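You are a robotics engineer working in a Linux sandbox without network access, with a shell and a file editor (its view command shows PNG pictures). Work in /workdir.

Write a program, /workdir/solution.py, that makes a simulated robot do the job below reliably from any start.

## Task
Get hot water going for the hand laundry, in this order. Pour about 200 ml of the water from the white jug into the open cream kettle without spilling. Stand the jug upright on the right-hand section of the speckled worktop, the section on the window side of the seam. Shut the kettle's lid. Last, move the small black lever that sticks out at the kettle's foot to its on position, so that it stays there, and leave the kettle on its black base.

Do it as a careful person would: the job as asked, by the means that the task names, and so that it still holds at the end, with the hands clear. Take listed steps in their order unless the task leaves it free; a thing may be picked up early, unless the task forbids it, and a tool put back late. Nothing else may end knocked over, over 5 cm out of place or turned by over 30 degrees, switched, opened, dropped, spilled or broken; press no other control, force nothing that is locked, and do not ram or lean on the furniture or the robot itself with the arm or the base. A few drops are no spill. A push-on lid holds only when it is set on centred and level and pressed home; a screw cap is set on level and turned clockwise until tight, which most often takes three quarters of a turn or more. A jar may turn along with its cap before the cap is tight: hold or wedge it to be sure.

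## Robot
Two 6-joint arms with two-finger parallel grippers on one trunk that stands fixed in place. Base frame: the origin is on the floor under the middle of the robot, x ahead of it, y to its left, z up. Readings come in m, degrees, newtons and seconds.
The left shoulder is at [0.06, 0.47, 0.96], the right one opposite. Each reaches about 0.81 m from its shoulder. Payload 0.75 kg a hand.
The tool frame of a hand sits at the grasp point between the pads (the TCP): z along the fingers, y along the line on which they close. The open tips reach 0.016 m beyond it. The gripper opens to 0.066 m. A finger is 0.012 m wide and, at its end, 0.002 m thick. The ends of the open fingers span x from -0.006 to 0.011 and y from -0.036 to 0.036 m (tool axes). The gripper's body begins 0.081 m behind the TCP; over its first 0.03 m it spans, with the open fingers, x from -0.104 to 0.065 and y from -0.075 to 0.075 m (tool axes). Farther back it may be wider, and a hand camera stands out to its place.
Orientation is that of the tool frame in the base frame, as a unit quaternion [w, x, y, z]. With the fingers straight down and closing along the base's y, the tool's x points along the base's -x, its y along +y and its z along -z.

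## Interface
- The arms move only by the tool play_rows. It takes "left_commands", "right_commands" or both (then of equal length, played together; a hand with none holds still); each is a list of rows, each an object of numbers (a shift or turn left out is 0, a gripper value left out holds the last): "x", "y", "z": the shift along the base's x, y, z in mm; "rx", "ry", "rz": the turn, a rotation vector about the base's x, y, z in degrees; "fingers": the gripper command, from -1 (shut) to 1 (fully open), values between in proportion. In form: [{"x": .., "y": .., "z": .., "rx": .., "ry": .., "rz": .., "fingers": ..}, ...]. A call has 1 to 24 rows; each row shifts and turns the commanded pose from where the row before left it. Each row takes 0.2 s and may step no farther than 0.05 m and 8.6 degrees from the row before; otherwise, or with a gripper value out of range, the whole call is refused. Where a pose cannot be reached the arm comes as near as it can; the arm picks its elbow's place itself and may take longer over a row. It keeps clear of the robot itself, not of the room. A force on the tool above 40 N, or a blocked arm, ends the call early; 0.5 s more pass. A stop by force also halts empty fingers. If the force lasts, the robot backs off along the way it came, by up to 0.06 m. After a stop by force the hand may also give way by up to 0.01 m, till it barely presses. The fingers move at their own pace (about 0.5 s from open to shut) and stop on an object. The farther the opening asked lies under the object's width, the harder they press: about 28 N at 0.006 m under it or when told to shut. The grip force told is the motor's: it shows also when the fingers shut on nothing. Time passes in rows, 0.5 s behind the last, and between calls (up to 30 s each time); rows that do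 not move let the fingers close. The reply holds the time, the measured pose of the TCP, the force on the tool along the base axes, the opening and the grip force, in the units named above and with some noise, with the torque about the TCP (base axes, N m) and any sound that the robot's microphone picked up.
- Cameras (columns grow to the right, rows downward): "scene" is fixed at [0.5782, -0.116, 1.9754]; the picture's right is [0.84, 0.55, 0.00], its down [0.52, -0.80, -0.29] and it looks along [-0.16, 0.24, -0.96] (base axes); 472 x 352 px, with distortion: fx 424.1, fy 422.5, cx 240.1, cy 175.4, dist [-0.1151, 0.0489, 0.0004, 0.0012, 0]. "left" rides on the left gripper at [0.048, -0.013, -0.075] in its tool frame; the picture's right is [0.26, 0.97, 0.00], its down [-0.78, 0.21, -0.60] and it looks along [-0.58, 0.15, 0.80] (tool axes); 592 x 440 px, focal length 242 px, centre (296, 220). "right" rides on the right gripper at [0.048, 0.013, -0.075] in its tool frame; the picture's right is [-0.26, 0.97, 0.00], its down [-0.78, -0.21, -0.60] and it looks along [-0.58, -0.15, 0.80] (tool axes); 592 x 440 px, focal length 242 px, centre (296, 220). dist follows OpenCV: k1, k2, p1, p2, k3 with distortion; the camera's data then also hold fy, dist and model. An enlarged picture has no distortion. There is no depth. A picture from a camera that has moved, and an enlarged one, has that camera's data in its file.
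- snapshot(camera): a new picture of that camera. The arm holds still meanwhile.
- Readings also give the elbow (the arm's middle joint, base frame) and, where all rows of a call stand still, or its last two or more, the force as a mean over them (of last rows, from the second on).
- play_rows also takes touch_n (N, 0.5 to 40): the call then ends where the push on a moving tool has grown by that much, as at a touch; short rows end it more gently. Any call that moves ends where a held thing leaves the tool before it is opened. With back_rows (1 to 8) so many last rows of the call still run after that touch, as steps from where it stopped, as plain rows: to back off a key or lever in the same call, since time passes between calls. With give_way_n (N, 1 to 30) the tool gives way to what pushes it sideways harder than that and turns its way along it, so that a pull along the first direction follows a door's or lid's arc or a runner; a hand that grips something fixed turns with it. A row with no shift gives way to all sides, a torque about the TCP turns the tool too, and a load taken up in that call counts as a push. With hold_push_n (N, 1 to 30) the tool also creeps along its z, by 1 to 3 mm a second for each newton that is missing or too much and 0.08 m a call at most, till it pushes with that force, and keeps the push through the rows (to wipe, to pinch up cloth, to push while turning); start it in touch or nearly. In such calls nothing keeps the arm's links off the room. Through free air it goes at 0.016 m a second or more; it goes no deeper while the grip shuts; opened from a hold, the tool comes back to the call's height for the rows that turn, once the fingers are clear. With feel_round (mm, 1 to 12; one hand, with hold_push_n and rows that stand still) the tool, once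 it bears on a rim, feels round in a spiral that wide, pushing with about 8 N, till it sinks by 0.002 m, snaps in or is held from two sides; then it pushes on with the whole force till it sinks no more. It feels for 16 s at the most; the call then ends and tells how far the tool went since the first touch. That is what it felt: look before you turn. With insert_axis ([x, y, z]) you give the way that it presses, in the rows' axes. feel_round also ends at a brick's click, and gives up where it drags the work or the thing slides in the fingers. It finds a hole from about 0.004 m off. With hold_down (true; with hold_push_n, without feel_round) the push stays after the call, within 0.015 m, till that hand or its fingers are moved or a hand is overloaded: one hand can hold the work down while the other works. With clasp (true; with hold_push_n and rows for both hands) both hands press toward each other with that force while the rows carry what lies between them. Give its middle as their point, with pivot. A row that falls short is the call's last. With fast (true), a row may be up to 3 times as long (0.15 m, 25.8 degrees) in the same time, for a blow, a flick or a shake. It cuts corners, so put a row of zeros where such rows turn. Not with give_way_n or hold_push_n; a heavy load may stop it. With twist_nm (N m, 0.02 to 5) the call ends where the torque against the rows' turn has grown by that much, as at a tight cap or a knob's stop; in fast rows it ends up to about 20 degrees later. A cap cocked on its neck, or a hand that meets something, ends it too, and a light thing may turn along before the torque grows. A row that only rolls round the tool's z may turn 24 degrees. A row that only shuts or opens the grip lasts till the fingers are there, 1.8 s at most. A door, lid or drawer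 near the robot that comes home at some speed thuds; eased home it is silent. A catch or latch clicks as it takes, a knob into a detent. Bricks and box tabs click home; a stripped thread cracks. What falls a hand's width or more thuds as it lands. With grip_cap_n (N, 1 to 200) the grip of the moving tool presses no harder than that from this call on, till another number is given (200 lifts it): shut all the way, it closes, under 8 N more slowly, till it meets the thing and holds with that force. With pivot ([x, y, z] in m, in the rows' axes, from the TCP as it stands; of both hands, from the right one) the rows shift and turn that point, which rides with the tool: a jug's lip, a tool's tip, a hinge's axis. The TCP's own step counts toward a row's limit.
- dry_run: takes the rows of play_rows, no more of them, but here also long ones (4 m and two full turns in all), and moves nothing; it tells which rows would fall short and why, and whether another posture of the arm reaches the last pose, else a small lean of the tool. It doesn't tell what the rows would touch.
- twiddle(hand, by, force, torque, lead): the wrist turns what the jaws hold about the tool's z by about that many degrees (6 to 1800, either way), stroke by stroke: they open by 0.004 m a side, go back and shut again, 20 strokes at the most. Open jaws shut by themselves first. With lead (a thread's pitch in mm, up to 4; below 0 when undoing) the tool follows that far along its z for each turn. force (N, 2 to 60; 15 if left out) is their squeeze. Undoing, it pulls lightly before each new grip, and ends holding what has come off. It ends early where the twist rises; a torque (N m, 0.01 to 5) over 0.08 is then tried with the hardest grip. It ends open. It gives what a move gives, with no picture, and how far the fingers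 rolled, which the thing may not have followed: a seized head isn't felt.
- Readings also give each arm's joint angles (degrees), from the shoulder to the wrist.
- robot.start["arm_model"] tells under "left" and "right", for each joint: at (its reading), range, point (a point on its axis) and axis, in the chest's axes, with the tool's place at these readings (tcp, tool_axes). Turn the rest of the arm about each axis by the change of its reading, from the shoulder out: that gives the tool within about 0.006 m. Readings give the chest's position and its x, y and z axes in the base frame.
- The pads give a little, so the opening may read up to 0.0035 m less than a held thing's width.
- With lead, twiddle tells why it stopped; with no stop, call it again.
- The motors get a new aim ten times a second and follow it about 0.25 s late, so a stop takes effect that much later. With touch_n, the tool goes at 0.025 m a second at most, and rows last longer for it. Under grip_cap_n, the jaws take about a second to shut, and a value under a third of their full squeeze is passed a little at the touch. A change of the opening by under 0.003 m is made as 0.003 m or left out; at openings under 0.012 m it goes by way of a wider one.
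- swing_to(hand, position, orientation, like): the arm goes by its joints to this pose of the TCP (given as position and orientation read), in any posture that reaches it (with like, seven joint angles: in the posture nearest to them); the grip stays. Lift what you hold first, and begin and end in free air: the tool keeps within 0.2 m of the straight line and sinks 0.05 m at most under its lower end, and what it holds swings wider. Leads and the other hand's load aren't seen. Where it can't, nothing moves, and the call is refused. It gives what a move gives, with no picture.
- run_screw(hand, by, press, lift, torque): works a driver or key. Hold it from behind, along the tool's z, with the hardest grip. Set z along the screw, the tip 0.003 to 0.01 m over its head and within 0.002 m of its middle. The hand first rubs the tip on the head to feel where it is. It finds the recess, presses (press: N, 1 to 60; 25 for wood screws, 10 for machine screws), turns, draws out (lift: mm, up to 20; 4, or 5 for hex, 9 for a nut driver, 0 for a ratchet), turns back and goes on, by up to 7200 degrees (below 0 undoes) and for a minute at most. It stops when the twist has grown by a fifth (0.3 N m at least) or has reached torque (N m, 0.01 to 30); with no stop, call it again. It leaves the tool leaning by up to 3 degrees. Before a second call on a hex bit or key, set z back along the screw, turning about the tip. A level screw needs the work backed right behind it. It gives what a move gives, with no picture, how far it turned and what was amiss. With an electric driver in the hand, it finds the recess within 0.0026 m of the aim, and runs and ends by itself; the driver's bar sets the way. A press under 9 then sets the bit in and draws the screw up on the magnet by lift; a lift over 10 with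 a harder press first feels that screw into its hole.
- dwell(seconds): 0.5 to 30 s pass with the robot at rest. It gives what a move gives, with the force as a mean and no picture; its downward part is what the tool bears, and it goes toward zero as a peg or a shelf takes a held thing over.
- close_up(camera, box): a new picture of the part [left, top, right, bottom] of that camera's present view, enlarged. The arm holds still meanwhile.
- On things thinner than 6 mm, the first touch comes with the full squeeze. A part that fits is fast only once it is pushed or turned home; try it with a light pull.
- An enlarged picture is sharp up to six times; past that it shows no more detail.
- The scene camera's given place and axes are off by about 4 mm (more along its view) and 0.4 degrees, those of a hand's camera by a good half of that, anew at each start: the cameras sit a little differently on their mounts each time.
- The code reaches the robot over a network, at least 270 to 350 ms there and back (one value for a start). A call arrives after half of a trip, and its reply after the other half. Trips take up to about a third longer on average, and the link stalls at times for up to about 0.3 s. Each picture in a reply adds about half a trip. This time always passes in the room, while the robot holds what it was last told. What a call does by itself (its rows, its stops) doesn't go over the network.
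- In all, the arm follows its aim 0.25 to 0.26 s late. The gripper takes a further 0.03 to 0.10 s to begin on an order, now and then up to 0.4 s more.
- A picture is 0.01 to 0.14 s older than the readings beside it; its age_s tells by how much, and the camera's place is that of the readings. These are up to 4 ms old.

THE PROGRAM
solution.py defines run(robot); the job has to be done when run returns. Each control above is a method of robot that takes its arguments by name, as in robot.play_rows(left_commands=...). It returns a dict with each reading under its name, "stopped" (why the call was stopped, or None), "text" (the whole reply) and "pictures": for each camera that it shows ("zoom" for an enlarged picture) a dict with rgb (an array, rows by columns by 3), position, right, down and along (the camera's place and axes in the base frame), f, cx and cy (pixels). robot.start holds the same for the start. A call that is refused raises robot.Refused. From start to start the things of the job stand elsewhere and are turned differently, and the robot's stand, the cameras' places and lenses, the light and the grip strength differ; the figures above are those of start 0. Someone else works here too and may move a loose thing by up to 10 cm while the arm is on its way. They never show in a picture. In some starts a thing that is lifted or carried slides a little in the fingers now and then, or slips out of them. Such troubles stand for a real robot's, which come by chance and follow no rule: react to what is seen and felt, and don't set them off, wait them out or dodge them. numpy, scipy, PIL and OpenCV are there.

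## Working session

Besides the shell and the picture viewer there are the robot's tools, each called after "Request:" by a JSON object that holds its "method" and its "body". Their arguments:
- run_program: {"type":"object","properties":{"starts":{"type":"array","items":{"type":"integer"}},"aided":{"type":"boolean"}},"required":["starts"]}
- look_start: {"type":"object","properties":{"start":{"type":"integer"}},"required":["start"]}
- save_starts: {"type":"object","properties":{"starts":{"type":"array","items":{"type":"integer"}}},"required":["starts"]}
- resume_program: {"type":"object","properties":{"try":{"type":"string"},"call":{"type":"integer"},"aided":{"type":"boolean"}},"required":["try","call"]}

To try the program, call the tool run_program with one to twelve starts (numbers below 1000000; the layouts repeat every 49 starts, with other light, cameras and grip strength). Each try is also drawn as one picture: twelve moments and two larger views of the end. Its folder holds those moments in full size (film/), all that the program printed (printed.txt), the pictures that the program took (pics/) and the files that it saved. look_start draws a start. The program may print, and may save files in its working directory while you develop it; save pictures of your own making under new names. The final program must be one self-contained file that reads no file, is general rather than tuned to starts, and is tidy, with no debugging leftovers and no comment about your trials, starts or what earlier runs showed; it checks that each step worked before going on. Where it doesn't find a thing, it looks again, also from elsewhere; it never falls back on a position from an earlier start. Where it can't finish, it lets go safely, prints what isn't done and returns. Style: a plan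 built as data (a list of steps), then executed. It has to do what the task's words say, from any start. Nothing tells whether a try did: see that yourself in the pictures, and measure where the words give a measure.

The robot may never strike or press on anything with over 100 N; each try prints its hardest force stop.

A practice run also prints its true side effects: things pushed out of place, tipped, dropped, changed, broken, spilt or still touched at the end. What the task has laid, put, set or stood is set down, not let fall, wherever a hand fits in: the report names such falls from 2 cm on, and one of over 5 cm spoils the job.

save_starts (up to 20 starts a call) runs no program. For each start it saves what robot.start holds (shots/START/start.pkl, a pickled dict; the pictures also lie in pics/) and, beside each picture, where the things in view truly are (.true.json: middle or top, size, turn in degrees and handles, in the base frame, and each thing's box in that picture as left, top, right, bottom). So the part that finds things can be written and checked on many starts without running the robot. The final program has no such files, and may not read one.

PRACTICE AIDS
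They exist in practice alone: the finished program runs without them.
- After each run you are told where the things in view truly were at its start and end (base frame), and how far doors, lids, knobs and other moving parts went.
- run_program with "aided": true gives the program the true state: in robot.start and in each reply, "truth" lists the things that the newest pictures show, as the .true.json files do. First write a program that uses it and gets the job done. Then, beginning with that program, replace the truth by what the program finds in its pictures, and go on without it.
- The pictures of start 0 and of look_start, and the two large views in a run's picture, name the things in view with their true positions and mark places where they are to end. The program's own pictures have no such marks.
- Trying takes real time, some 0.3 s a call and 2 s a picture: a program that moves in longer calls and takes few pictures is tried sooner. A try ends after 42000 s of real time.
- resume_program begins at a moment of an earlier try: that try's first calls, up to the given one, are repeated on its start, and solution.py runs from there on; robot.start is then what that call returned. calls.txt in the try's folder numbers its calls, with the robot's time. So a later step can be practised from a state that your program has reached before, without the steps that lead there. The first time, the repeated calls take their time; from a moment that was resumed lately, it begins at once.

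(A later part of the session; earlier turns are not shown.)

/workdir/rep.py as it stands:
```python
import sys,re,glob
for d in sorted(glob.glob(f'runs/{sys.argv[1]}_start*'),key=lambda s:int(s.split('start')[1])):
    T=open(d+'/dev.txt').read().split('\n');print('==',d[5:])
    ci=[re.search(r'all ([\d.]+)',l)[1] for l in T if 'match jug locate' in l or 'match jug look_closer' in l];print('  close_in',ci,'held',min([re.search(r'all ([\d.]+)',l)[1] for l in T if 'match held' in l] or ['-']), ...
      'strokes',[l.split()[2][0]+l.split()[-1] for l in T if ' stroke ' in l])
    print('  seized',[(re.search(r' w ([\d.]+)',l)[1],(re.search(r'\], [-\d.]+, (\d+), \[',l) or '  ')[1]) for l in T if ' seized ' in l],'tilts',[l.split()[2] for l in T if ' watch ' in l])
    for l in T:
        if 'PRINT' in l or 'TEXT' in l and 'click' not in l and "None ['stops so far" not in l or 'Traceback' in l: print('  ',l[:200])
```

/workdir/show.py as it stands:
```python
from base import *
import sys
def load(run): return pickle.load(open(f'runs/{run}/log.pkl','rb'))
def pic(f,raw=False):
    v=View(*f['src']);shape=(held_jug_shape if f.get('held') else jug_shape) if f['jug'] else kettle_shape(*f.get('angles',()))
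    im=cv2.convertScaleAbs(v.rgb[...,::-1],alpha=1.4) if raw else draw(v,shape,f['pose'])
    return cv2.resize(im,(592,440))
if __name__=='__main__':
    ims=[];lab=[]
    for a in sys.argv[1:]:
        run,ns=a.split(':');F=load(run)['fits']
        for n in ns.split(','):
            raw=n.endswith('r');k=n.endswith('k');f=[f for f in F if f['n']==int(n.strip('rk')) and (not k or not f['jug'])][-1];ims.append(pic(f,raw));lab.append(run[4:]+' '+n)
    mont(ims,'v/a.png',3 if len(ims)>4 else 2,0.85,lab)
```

Request:
{"method": "run_program", "body": {"starts": [2,5,0,39,35,36,1,10,13,15,19,26], "aided": true}}

```text
start 2: the program ran to its end; ended at 308 s after 135 calls; force stops 0; side effects: none; picture: runs/025_start2/film.png
truly, at the start (base frame, m): white jug middle [0.36, 0.006, 0.843], turned 69.0 degrees; kettle middle [0.57, 0.196, 0.884], turned -90.0 degrees; wash cupboard worktop top [0.559, -0.062, 0.77], turned -90.0 degrees; kettle lid middle [0.571, 0.174, 1.042], turned to 81.8 degrees (shut 0.0, open 82.0); kettle switch middle [0.473, 0.172, 0.808], turned to 0.0 degrees (shut 0.0, open 14.0)
truly, at the end (base frame, m): white jug middle [0.421, -0.033, 0.843], turned 94.0 degrees; kettle middle [0.57, 0.196, 0.884], turned -90.0 degrees; wash cupboard worktop top [0.559, -0.062, 0.77], turned -90.0 degrees; kettle lid middle [0.571, 0.224, 0.985], turned to -0.0 degrees (shut 0.0, open 82.0); kettle switch middle [0.475, 0.173, 0.799], turned to 14.0 degrees (shut 0.0, open 14.0); bar of soap middle [0.398, 0.745, 0.824], turned -90.0 degrees
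truly, parts that move: kettle lid turns from 0 (shut) to 82 (open) degrees: 81.8 at the start, -0 to 81.8 on the way, -0 at the end; kettle switch turns from 0 (shut) to 14 (open) degrees: 0 at the start, 0 to 14 on the way, 14 at the end; wash cupboard drawer slides from 0 (shut) to 415 (open) mm: 0 at the start, 0 to 0 on the way, 0 at the end; shampoo bottle flip lid turns from 0 (shut) to 150 (open) degrees: -0 at the start, -0 to -0 on the way, -0 at the end; shower gel bottle flip lid turns from 0 (shut) to 150 (open) degrees: -0 at the start, -0 to -0 on the way, -0 at the end; spray bottle trigger turns from 0 (shut) to 20 (open) degrees: -0 at the start, -0 to -0 on the way, -0 at the end; top drawer unit drawer slides from 0 (shut) to 415 (open) mm: 0 at the start, 0 to 0 on the way, 0 at the end
fault 
Done: 210 ml poured, jug stood down, lid shut, kettle on.
ml 300 90

start 5: the program ran to its end; ended at 308 s after 132 calls; force stops 0; side effects: none; picture: runs/025_start5/film.png
truly, at the start (base frame, m): white jug middle [0.358, 0.018, 0.843], turned 91.0 degrees; kettle middle [0.57, 0.246, 0.884], turned -90.0 degrees; wash cupboard worktop top [0.559, -0.012, 0.77], turned -90.0 degrees; kettle lid middle [0.571, 0.224, 1.042], turned to 81.8 degrees (shut 0.0, open 82.0); kettle switch middle [0.473, 0.222, 0.808], turned to 0.0 degrees (shut 0.0, open 14.0)
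truly, at the end (base frame, m): white jug middle [0.439, 0.006, 0.843], turned 103.0 degrees; kettle middle [0.57, 0.246, 0.884], turned -90.0 degrees; wash cupboard worktop top [0.559, -0.012, 0.77], turned -90.0 degrees; kettle lid middle [0.571, 0.274, 0.985], turned to -0.0 degrees (shut 0.0, open 82.0); kettle switch middle [0.475, 0.223, 0.799], turned to 14.0 degrees (shut 0.0, open 14.0)
truly, parts that move: kettle lid turns from 0 (shut) to 82 (open) degrees: 81.8 at the start, -0 to 81.8 on the way, -0 at the end; kettle switch turns from 0 (shut) to 14 (open) degrees: 0 at the start, 0 to 14 on the way, 14 at the end; wash cupboard drawer slides from 0 (shut) to 415 (open) mm: 0 at the start, 0 to 0 on the way, 0 at the end; shampoo bottle flip lid turns from 0 (shut) to 150 (open) degrees: -0 at the start, -0 to -0 on the way, -0 at the end; shower gel bottle flip lid turns from 0 (shut) to 150 (open) degrees: -0 at the start, -0 to -0 on the way, -0 at the end; spray bottle trigger turns from 0 (shut) to 20 (open) degrees: -0 at the start, -0 to -0 on the way, -0 at the end; top drawer unit drawer slides from 0 (shut) to 415 (open) mm: 0 at the start, 0 to 0 on the way, 0 at the end; second drawer unit drawer slides from 0 (shut) to 415 (open) mm: 0 at the start, 0 to 0 on the way, 0 at the end
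fault 
Done: 198 ml poured, jug stood down, lid shut, kettle on.
ml 290 92

start 0: the program ran to its end; ended at 257 s after 107 calls; force stops 0; side effects: none; picture: runs/025_start0/film.png
truly, at the start (base frame, m): white jug middle [0.445, 0.015, 0.843], turned 112.0 degrees; kettle middle [0.57, 0.246, 0.884], turned -90.0 degrees; wash cupboard worktop top [0.559, -0.012, 0.77], turned -90.0 degrees; kettle lid middle [0.571, 0.224, 1.042], turned to 81.8 degrees (shut 0.0, open 82.0); kettle switch middle [0.473, 0.222, 0.808], turned to 0.0 degrees (shut 0.0, open 14.0)
truly, at the end (base frame, m): white jug middle [0.43, 0.01, 0.843], turned 99.0 degrees; kettle middle [0.57, 0.246, 0.884], turned -90.0 degrees; wash cupboard worktop top [0.559, -0.012, 0.77], turned -90.0 degrees; kettle lid middle [0.571, 0.274, 0.985], turned to -0.0 degrees (shut 0.0, open 82.0); kettle switch middle [0.475, 0.223, 0.799], turned to 14.0 degrees (shut 0.0, open 14.0)
truly, parts that move: kettle lid turns from 0 (shut) to 82 (open) degrees: 81.8 at the start, -0 to 81.8 on the way, -0 at the end; kettle switch turns from 0 (shut) to 14 (open) degrees: 0 at the start, 0 to 14 on the way, 14 at the end; wash cupboard drawer slides from 0 (shut) to 415 (open) mm: 0 at the start, 0 to 0 on the way, 0 at the end; shower gel bottle flip lid turns from 0 (shut) to 150 (open) degrees: -0 at the start, -0 to -0 on the way, -0 at the end; spray bottle trigger turns from 0 (shut) to 20 (open) degrees: -0 at the start, -0 to -0 on the way, -0 at the end; top drawer unit drawer slides from 0 (shut) to 415 (open) mm: 0 at the start, 0 to 0 on the way, 0 at the end
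fault 
Done: 188 ml poured, jug stood down, lid shut, kettle on.
ml 251 63

start 39: the program ran to its end; ended at 319 s after 135 calls; force stops 0; side effects: none; picture: runs/025_start39/film.png
truly, at the start (base frame, m): white jug middle [0.577, 0.017, 0.843], turned 81.0 degrees; kettle middle [0.57, 0.246, 0.884], turned -90.0 degrees; wash cupboard worktop top [0.559, -0.012, 0.77], turned -90.0 degrees; kettle lid middle [0.571, 0.224, 1.042], turned to 81.8 degrees (shut 0.0, open 82.0); kettle switch middle [0.473, 0.222, 0.808], turned to 0.0 degrees (shut 0.0, open 14.0)
truly, at the end (base frame, m): white jug middle [0.413, 0.007, 0.843], turned 93.0 degrees; kettle middle [0.57, 0.246, 0.884], turned -90.0 degrees; wash cupboard worktop top [0.559, -0.012, 0.77], turned -90.0 degrees; kettle lid middle [0.571, 0.274, 0.985], turned to -0.0 degrees (shut 0.0, open 82.0); kettle switch middle [0.474, 0.222, 0.799], turned to 14.0 degrees (shut 0.0, open 14.0)
truly, parts that move: kettle lid turns from 0 (shut) to 82 (open) degrees: 81.8 at the start, -0 to 81.8 on the way, -0 at the end; kettle switch turns from 0 (shut) to 14 (open) degrees: 0 at the start, 0 to 14 on the way, 14 at the end; shampoo bottle flip lid turns from 0 (shut) to 150 (open) degrees: -0 at the start, -0 to -0 on the way, -0 at the end; shower gel bottle flip lid turns from 0 (shut) to 150 (open) degrees: -0 at the start, -0 to -0 on the way, -0 at the end; wash cupboard drawer slides from 0 (shut) to 415 (open) mm: 0 at the start, 0 to 0 on the way, 0 at the end; spray bottle trigger turns from 0 (shut) to 20 (open) degrees: -0 at the start, -0 to -0 on the way, -0 at the end; top drawer unit drawer slides from 0 (shut) to 415 (open) mm: 0 at the start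, 0 to 0 on the way, 0 at the end
fault 
Done: 218 ml poured, jug stood down, lid shut, kettle on.
ml 296 78

start 35: the program ran to its end; ended at 461 s after 168 calls; force stops 0; side effects: none; picture: runs/025_start35/film.png
truly, at the start (base frame, m): white jug middle [0.403, -0.038, 0.843], turned 116.0 degrees; kettle middle [0.57, 0.196, 0.884], turned -90.0 degrees; wash cupboard worktop top [0.559, -0.062, 0.77], turned -90.0 degrees; kettle lid middle [0.571, 0.174, 1.042], turned to 81.8 degrees (shut 0.0, open 82.0); kettle switch middle [0.473, 0.172, 0.808], turned to 0.0 degrees (shut 0.0, open 14.0)
truly, at the end (base frame, m): white jug middle [0.416, -0.044, 0.843], turned 97.0 degrees; kettle middle [0.57, 0.196, 0.884], turned -90.0 degrees; wash cupboard worktop top [0.559, -0.062, 0.77], turned -90.0 degrees; kettle lid middle [0.571, 0.224, 0.985], turned to -0.0 degrees (shut 0.0, open 82.0); kettle switch middle [0.474, 0.172, 0.799], turned to 14.0 degrees (shut 0.0, open 14.0); bar of soap middle [0.398, 0.745, 0.824], turned -90.0 degrees; soap dish middle [0.398, 0.745, 0.812], turned -90.0 degrees
truly, parts that move: kettle lid turns from 0 (shut) to 82 (open) degrees: 81.8 at the start, -0 to 81.8 on the way, -0 at the end; kettle switch turns from 0 (shut) to 14 (open) degrees: 0 at the start, 0 to 14 on the way, 14 at the end; wash cupboard drawer slides from 0 (shut) to 415 (open) mm: 0 at the start, 0 to 0 on the way, 0 at the end; shampoo bottle flip lid turns from 0 (shut) to 150 (open) degrees: -0 at the start, -0 to -0 on the way, -0 at the end; shower gel bottle flip lid turns from 0 (shut) to 150 (open) degrees: -0 at the start, -0 to -0 on the way, -0 at the end; spray bottle trigger turns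 from 0 (shut) to 20 (open) degrees: -0 at the start, -0 to -0 on the way, -0 at the end; top drawer unit drawer slides from 0 (shut) to 415 (open) mm: 0 at the start, 0 to 0 on the way, 0 at the end; second drawer unit drawer slides from 0 (shut) to 415 (open) mm: 0 at the start, 0 to 0 on the way, 0 at the end
fault pour5
Could not pour about 200 ml into the kettle: injected
Could not check the amount poured: only 175 ml are poured
Could not check the amount poured: only 177 ml are poured
Could not check the amount poured: only 176 ml are poured
Could not check the amount poured: only 177 ml are poured
Done: 181 ml poured, jug stood down, lid shut, kettle on.
ml 293 112

start 36: the program ran to its end; ended at 439 s after 195 calls; force stops 0; side effects: none; picture: runs/025_start36/film.png
truly, at the start (base frame, m): white jug middle [0.401, -0.078, 0.843], turned 27.0 degrees; kettle middle [0.57, 0.196, 0.884], turned -90.0 degrees; wash cupboard worktop top [0.559, -0.062, 0.77], turned -90.0 degrees; kettle lid middle [0.571, 0.174, 1.042], turned to 81.8 degrees (shut 0.0, open 82.0); kettle switch middle [0.473, 0.172, 0.808], turned to 0.0 degrees (shut 0.0, open 14.0)
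truly, at the end (base frame, m): white jug middle [0.439, -0.04, 0.843], turned 104.0 degrees; kettle middle [0.57, 0.196, 0.884], turned -90.0 degrees; wash cupboard worktop top [0.559, -0.062, 0.77], turned -90.0 degrees; kettle lid middle [0.571, 0.224, 0.985], turned to -0.0 degrees (shut 0.0, open 82.0); kettle switch middle [0.475, 0.172, 0.799], turned to 14.0 degrees (shut 0.0, open 14.0); bar of soap middle [0.398, 0.745, 0.824], turned -90.0 degrees
truly, parts that move: kettle lid turns from 0 (shut) to 82 (open) degrees: 81.8 at the start, -0 to 81.8 on the way, -0 at the end; kettle switch turns from 0 (shut) to 14 (open) degrees: 0 at the start, 0 to 14 on the way, 14 at the end; wash cupboard drawer slides from 0 (shut) to 415 (open) mm: 0 at the start, 0 to 0 on the way, 0 at the end; shampoo bottle flip lid turns from 0 (shut) to 150 (open) degrees: -0 at the start, -0 to -0 on the way, -0 at the end; shower gel bottle flip lid turns from 0 (shut) to 150 (open) degrees: -0 at the start, -0 to -0 on the way, -0 at the end; spray bottle trigger turns from 0 (shut) to 20 (open) degrees: -0 at the start, -0 to -0 on the way, -0 at the end; top drawer unit drawer slides from 0 (shut) to 415 (open) mm: 0 at the start, 0 to 0 on the way, 0 at the end; second drawer unit drawer slides from 0 (shut) to 415 (open) mm: 0 at the start, 0 to 0 on the way, 0 at the end
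fault pour1
Could not pour about 200 ml into the kettle: injected
Done: 199 ml poured, jug stood down, lid shut, kettle on.
ml 279 80

start 1: the program ran to its end; ended at 325 s after 142 calls; force stops 0; side effects: none; picture: runs/025_start1/film.png
truly, at the start (base frame, m): white jug middle [0.551, -0.036, 0.843], turned -41.0 degrees; kettle middle [0.57, 0.196, 0.884], turned -90.0 degrees; wash cupboard worktop top [0.559, -0.062, 0.77], turned -90.0 degrees; kettle lid middle [0.571, 0.174, 1.042], turned to 81.8 degrees (shut 0.0, open 82.0); kettle switch middle [0.473, 0.172, 0.808], turned to 0.0 degrees (shut 0.0, open 14.0)
truly, at the end (base frame, m): white jug middle [0.43, -0.037, 0.843], turned 101.0 degrees; kettle middle [0.57, 0.196, 0.884], turned -90.0 degrees; wash cupboard worktop top [0.559, -0.062, 0.77], turned -90.0 degrees; kettle lid middle [0.571, 0.224, 0.985], turned to -0.0 degrees (shut 0.0, open 82.0); kettle switch middle [0.475, 0.173, 0.799], turned to 14.0 degrees (shut 0.0, open 14.0); bar of soap middle [0.398, 0.745, 0.824], turned -90.0 degrees
truly, parts that move: kettle lid turns from 0 (shut) to 82 (open) degrees: 81.8 at the start, -0 to 81.8 on the way, -0 at the end; kettle switch turns from 0 (shut) to 14 (open) degrees: 0 at the start, 0 to 14 on the way, 14 at the end; wash cupboard drawer slides from 0 (shut) to 415 (open) mm: 0 at the start, 0 to 0 on the way, 0 at the end; shower gel bottle flip lid turns from 0 (shut) to 150 (open) degrees: -0 at the start, -0 to -0 on the way, -0 at the end; shampoo bottle flip lid turns from 0 (shut) to 150 (open) degrees: -0 at the start, -0 to -0 on the way, -0 at the end; top drawer unit drawer slides from 0 (shut) to 415 (open) mm: 0 at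 the start, 0 to 0 on the way, 0 at the end; spray bottle trigger turns from 0 (shut) to 20 (open) degrees: -0 at the start, -0 to -0 on the way, -0 at the end
fault 
Done: 207 ml poured, jug stood down, lid shut, kettle on.
ml 286 79

start 10: the program ran to its end; ended at 322 s after 140 calls; force stops 0; side effects: none; picture: runs/025_start10/film.png
truly, at the start (base frame, m): white jug middle [0.335, 0.014, 0.843], turned 9.0 degrees; kettle middle [0.52, 0.196, 0.884], turned -90.0 degrees; wash cupboard worktop top [0.509, -0.062, 0.77], turned -90.0 degrees; kettle lid middle [0.521, 0.174, 1.042], turned to 81.8 degrees (shut 0.0, open 82.0); kettle switch middle [0.423, 0.172, 0.808], turned to 0.0 degrees (shut 0.0, open 14.0); body butter jar middle [0.69, 0.23, 1.395], turned -90.0 degrees
truly, at the end (base frame, m): white jug middle [0.441, -0.037, 0.843], turned 101.0 degrees; kettle middle [0.52, 0.196, 0.884], turned -90.0 degrees; wash cupboard worktop top [0.509, -0.062, 0.77], turned -90.0 degrees; kettle lid middle [0.521, 0.224, 0.985], turned to -0.0 degrees (shut 0.0, open 82.0); kettle switch middle [0.425, 0.173, 0.799], turned to 14.0 degrees (shut 0.0, open 14.0); spray bottle trigger middle [0.677, 0.474, 0.995], turned to -0.0 degrees (shut 0.0, open 20.0); bar of soap middle [0.348, 0.745, 0.824], turned -90.0 degrees; lid middle [0.7, 0.56, 0.971], turned -90.0 degrees
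truly, parts that move: kettle lid turns from 0 (shut) to 82 (open) degrees: 81.8 at the start, -0 to 81.8 on the way, -0 at the end; kettle switch turns from 0 (shut) to 14 (open) degrees: 0 at the start, 0 to 14 on the way, 14 at the end; spray bottle trigger turns from 0 (shut) to 20 (open) degrees: -0 at the start, -0 to -0 on the way, -0 at the end; wash cupboard drawer slides from 0 (shut) to 415 (open) mm: 0 at the start, 0 to 0 on the way, 0 at the end; shower gel bottle flip lid turns from 0 (shut) to 150 (open) degrees: -0 at the start, -0 to -0 on the way, -0 at the end; top drawer unit drawer slides from 0 (shut) to 415 (open) mm: 0 at the start, 0 to 0 on the way, 0 at the end; shampoo bottle flip lid turns from 0 (shut) to 150 (open) degrees: -0 at the start, -0 to -0 on the way, -0 at the end
fault 
Done: 204 ml poured, jug stood down, lid shut, kettle on.
ml 296 92

start 13: the program ran to its end; ended at 326 s after 140 calls; force stops 0; side effects: none; picture: runs/025_start13/film.png
truly, at the start (base frame, m): white jug middle [0.385, 0.005, 0.843], turned -14.0 degrees; kettle middle [0.52, 0.246, 0.884], turned -90.0 degrees; wash cupboard worktop top [0.509, -0.012, 0.77], turned -90.0 degrees; kettle lid middle [0.521, 0.224, 1.042], turned to 81.8 degrees (shut 0.0, open 82.0); kettle switch middle [0.423, 0.222, 0.808], turned to 0.0 degrees (shut 0.0, open 14.0); body butter jar middle [0.69, 0.28, 1.395], turned -90.0 degrees
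truly, at the end (base frame, m): white jug middle [0.411, 0.01, 0.843], turned 100.0 degrees; kettle middle [0.52, 0.246, 0.884], turned -90.0 degrees; wash cupboard worktop top [0.509, -0.012, 0.77], turned -90.0 degrees; kettle lid middle [0.521, 0.274, 0.985], turned to -0.0 degrees (shut 0.0, open 82.0); kettle switch middle [0.425, 0.222, 0.799], turned to 14.0 degrees (shut 0.0, open 14.0); spray bottle trigger middle [0.677, 0.524, 0.995], turned to -0.0 degrees (shut 0.0, open 20.0)
truly, parts that move: kettle lid turns from 0 (shut) to 82 (open) degrees: 81.8 at the start, -0 to 81.8 on the way, -0 at the end; kettle switch turns from 0 (shut) to 14 (open) degrees: 0 at the start, 0 to 14 on the way, 14 at the end; spray bottle trigger turns from 0 (shut) to 20 (open) degrees: -0 at the start, -0 to -0 on the way, -0 at the end; wash cupboard drawer slides from 0 (shut) to 415 (open) mm: 0 at the start, 0 to 0 on the way, 0 at the end; shampoo bottle flip lid turns from 0 (shut) to 150 (open) degrees: -0 at the start, -0 to -0 on the way, -0 at the end; top drawer unit drawer slides from 0 (shut) to 415 (open) mm: 0 at the start, 0 to 0 on the way, 0 at the end
fault 
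Done: 209 ml poured, jug stood down, lid shut, kettle on.
ml 286 77

start 15: the program ran to its end; ended at 374 s after 176 calls; force stops 0; side effects: none; picture: runs/025_start15/film.png
truly, at the start (base frame, m): white jug middle [0.604, -0.015, 0.843], turned -87.0 degrees; kettle middle [0.57, 0.196, 0.884], turned -90.0 degrees; wash cupboard worktop top [0.559, -0.062, 0.77], turned -90.0 degrees; kettle lid middle [0.571, 0.174, 1.042], turned to 81.8 degrees (shut 0.0, open 82.0); kettle switch middle [0.473, 0.172, 0.808], turned to 0.0 degrees (shut 0.0, open 14.0)
truly, at the end (base frame, m): white jug middle [0.442, -0.039, 0.843], turned 106.0 degrees; kettle middle [0.57, 0.196, 0.884], turned -90.0 degrees; wash cupboard worktop top [0.559, -0.062, 0.77], turned -90.0 degrees; kettle lid middle [0.571, 0.224, 0.985], turned to -0.0 degrees (shut 0.0, open 82.0); kettle switch middle [0.474, 0.172, 0.799], turned to 14.0 degrees (shut 0.0, open 14.0); bar of soap middle [0.398, 0.745, 0.824], turned -90.0 degrees
truly, parts that move: kettle lid turns from 0 (shut) to 82 (open) degrees: 81.8 at the start, -0 to 81.8 on the way, -0 at the end; kettle switch turns from 0 (shut) to 14 (open) degrees: 0 at the start, 0 to 14 on the way, 14 at the end; shampoo bottle flip lid turns from 0 (shut) to 150 (open) degrees: -0 at the start, -0 to -0 on the way, -0 at the end; wash cupboard drawer slides from 0 (shut) to 415 (open) mm: 0 at the start, 0 to 0 on the way, 0 at the end; shower gel bottle flip lid turns from 0 (shut) to 150 (open) degrees: -0 at the start, -0 to -0 on the way, -0 at the end; top drawer unit drawer slides from 0 (shut) to 415 (open) mm: 0 at the start, 0 to 0 on the way, 0 at the end; spray bottle trigger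 turns from 0 (shut) to 20 (open) degrees: -0 at the start, -0 to -0 on the way, -0 at the end
fault 
Done: 206 ml poured, jug stood down, lid shut, kettle on.
ml 295 89

start 19: the program ran to its end; ended at 319 s after 139 calls; force stops 0; side effects: none; picture: runs/025_start19/film.png
truly, at the start (base frame, m): white jug middle [0.354, 0.012, 0.843], turned -144.0 degrees; kettle middle [0.52, 0.246, 0.884], turned -90.0 degrees; wash cupboard worktop top [0.509, -0.012, 0.77], turned -90.0 degrees; kettle lid middle [0.521, 0.224, 1.042], turned to 81.8 degrees (shut 0.0, open 82.0); kettle switch middle [0.423, 0.222, 0.808], turned to 0.0 degrees (shut 0.0, open 14.0)
truly, at the end (base frame, m): white jug middle [0.438, 0.01, 0.843], turned 100.0 degrees; kettle middle [0.52, 0.246, 0.884], turned -90.0 degrees; wash cupboard worktop top [0.509, -0.012, 0.77], turned -90.0 degrees; kettle lid middle [0.521, 0.274, 0.985], turned to -0.0 degrees (shut 0.0, open 82.0); kettle switch middle [0.424, 0.222, 0.799], turned to 14.0 degrees (shut 0.0, open 14.0); spray bottle trigger middle [0.677, 0.524, 0.995], turned to -0.0 degrees (shut 0.0, open 20.0)
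truly, parts that move: kettle lid turns from 0 (shut) to 82 (open) degrees: 81.8 at the start, -0 to 81.8 on the way, -0 at the end; kettle switch turns from 0 (shut) to 14 (open) degrees: 0 at the start, 0 to 14 on the way, 14 at the end; spray bottle trigger turns from 0 (shut) to 20 (open) degrees: -0 at the start, -0 to -0 on the way, -0 at the end; shampoo bottle flip lid turns from 0 (shut) to 150 (open) degrees: -0 at the start, -0 to -0 on the way, -0 at the end; wash cupboard drawer slides from 0 (shut) to 415 (open) mm: 0 at the start, 0 to 0 on the way, 0 at the end; shower gel bottle flip lid turns from 0 (shut) to 150 (open) degrees: -0 at the start, -0 to -0 on the way, -0 at the end; top drawer unit drawer slides from 0 (shut) to 415 (open) mm: 0 at the start, 0 to 0 on the way, 0 at the end
fault 
Done: 198 ml poured, jug stood down, lid shut, kettle on.
ml 262 64

start 26: the program ran to its end; ended at 313 s after 141 calls; force stops 0; side effects: none; picture: runs/025_start26/film.png
truly, at the start (base frame, m): white jug middle [0.549, -0.039, 0.843], turned -144.0 degrees; kettle middle [0.57, 0.196, 0.884], turned -90.0 degrees; wash cupboard worktop top [0.559, -0.062, 0.77], turned -90.0 degrees; kettle lid middle [0.571, 0.174, 1.042], turned to 81.8 degrees (shut 0.0, open 82.0); kettle switch middle [0.473, 0.172, 0.808], turned to 0.0 degrees (shut 0.0, open 14.0)
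truly, at the end (base frame, m): white jug middle [0.437, -0.042, 0.843], turned 101.0 degrees; kettle middle [0.57, 0.196, 0.884], turned -90.0 degrees; wash cupboard worktop top [0.559, -0.062, 0.77], turned -90.0 degrees; kettle lid middle [0.571, 0.224, 0.985], turned to -0.0 degrees (shut 0.0, open 82.0); kettle switch middle [0.475, 0.172, 0.799], turned to 14.0 degrees (shut 0.0, open 14.0); bar of soap middle [0.398, 0.745, 0.824], turned -90.0 degrees
truly, parts that move: kettle lid turns from 0 (shut) to 82 (open) degrees: 81.8 at the start, -0 to 81.8 on the way, -0 at the end; kettle switch turns from 0 (shut) to 14 (open) degrees: 0 at the start, 0 to 14 on the way, 14 at the end; shampoo bottle flip lid turns from 0 (shut) to 150 (open) degrees: -0 at the start, -0 to -0 on the way, -0 at the end; shower gel bottle flip lid turns from 0 (shut) to 150 (open) degrees: -0 at the start, -0 to -0 on the way, -0 at the end; wash cupboard drawer slides from 0 (shut) to 415 (open) mm: 0 at the start, 0 to 0 on the way, 0 at the end; spray bottle trigger turns from 0 (shut) to 20 (open) degrees: -0 at the start, -0 to -0 on the way, -0 at the end; top drawer unit drawer slides from 0 (shut) to 415 (open) mm: 0 at the start, 0 to 0 on the way, 0 at the end; second drawer unit drawer slides from 0 (shut) to 415 (open) mm: 0 at the start, 0 to 0 on the way, 0 at the end
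fault 
Done: 195 ml poured, jug stood down, lid shut, kettle on.
ml 279 84
```

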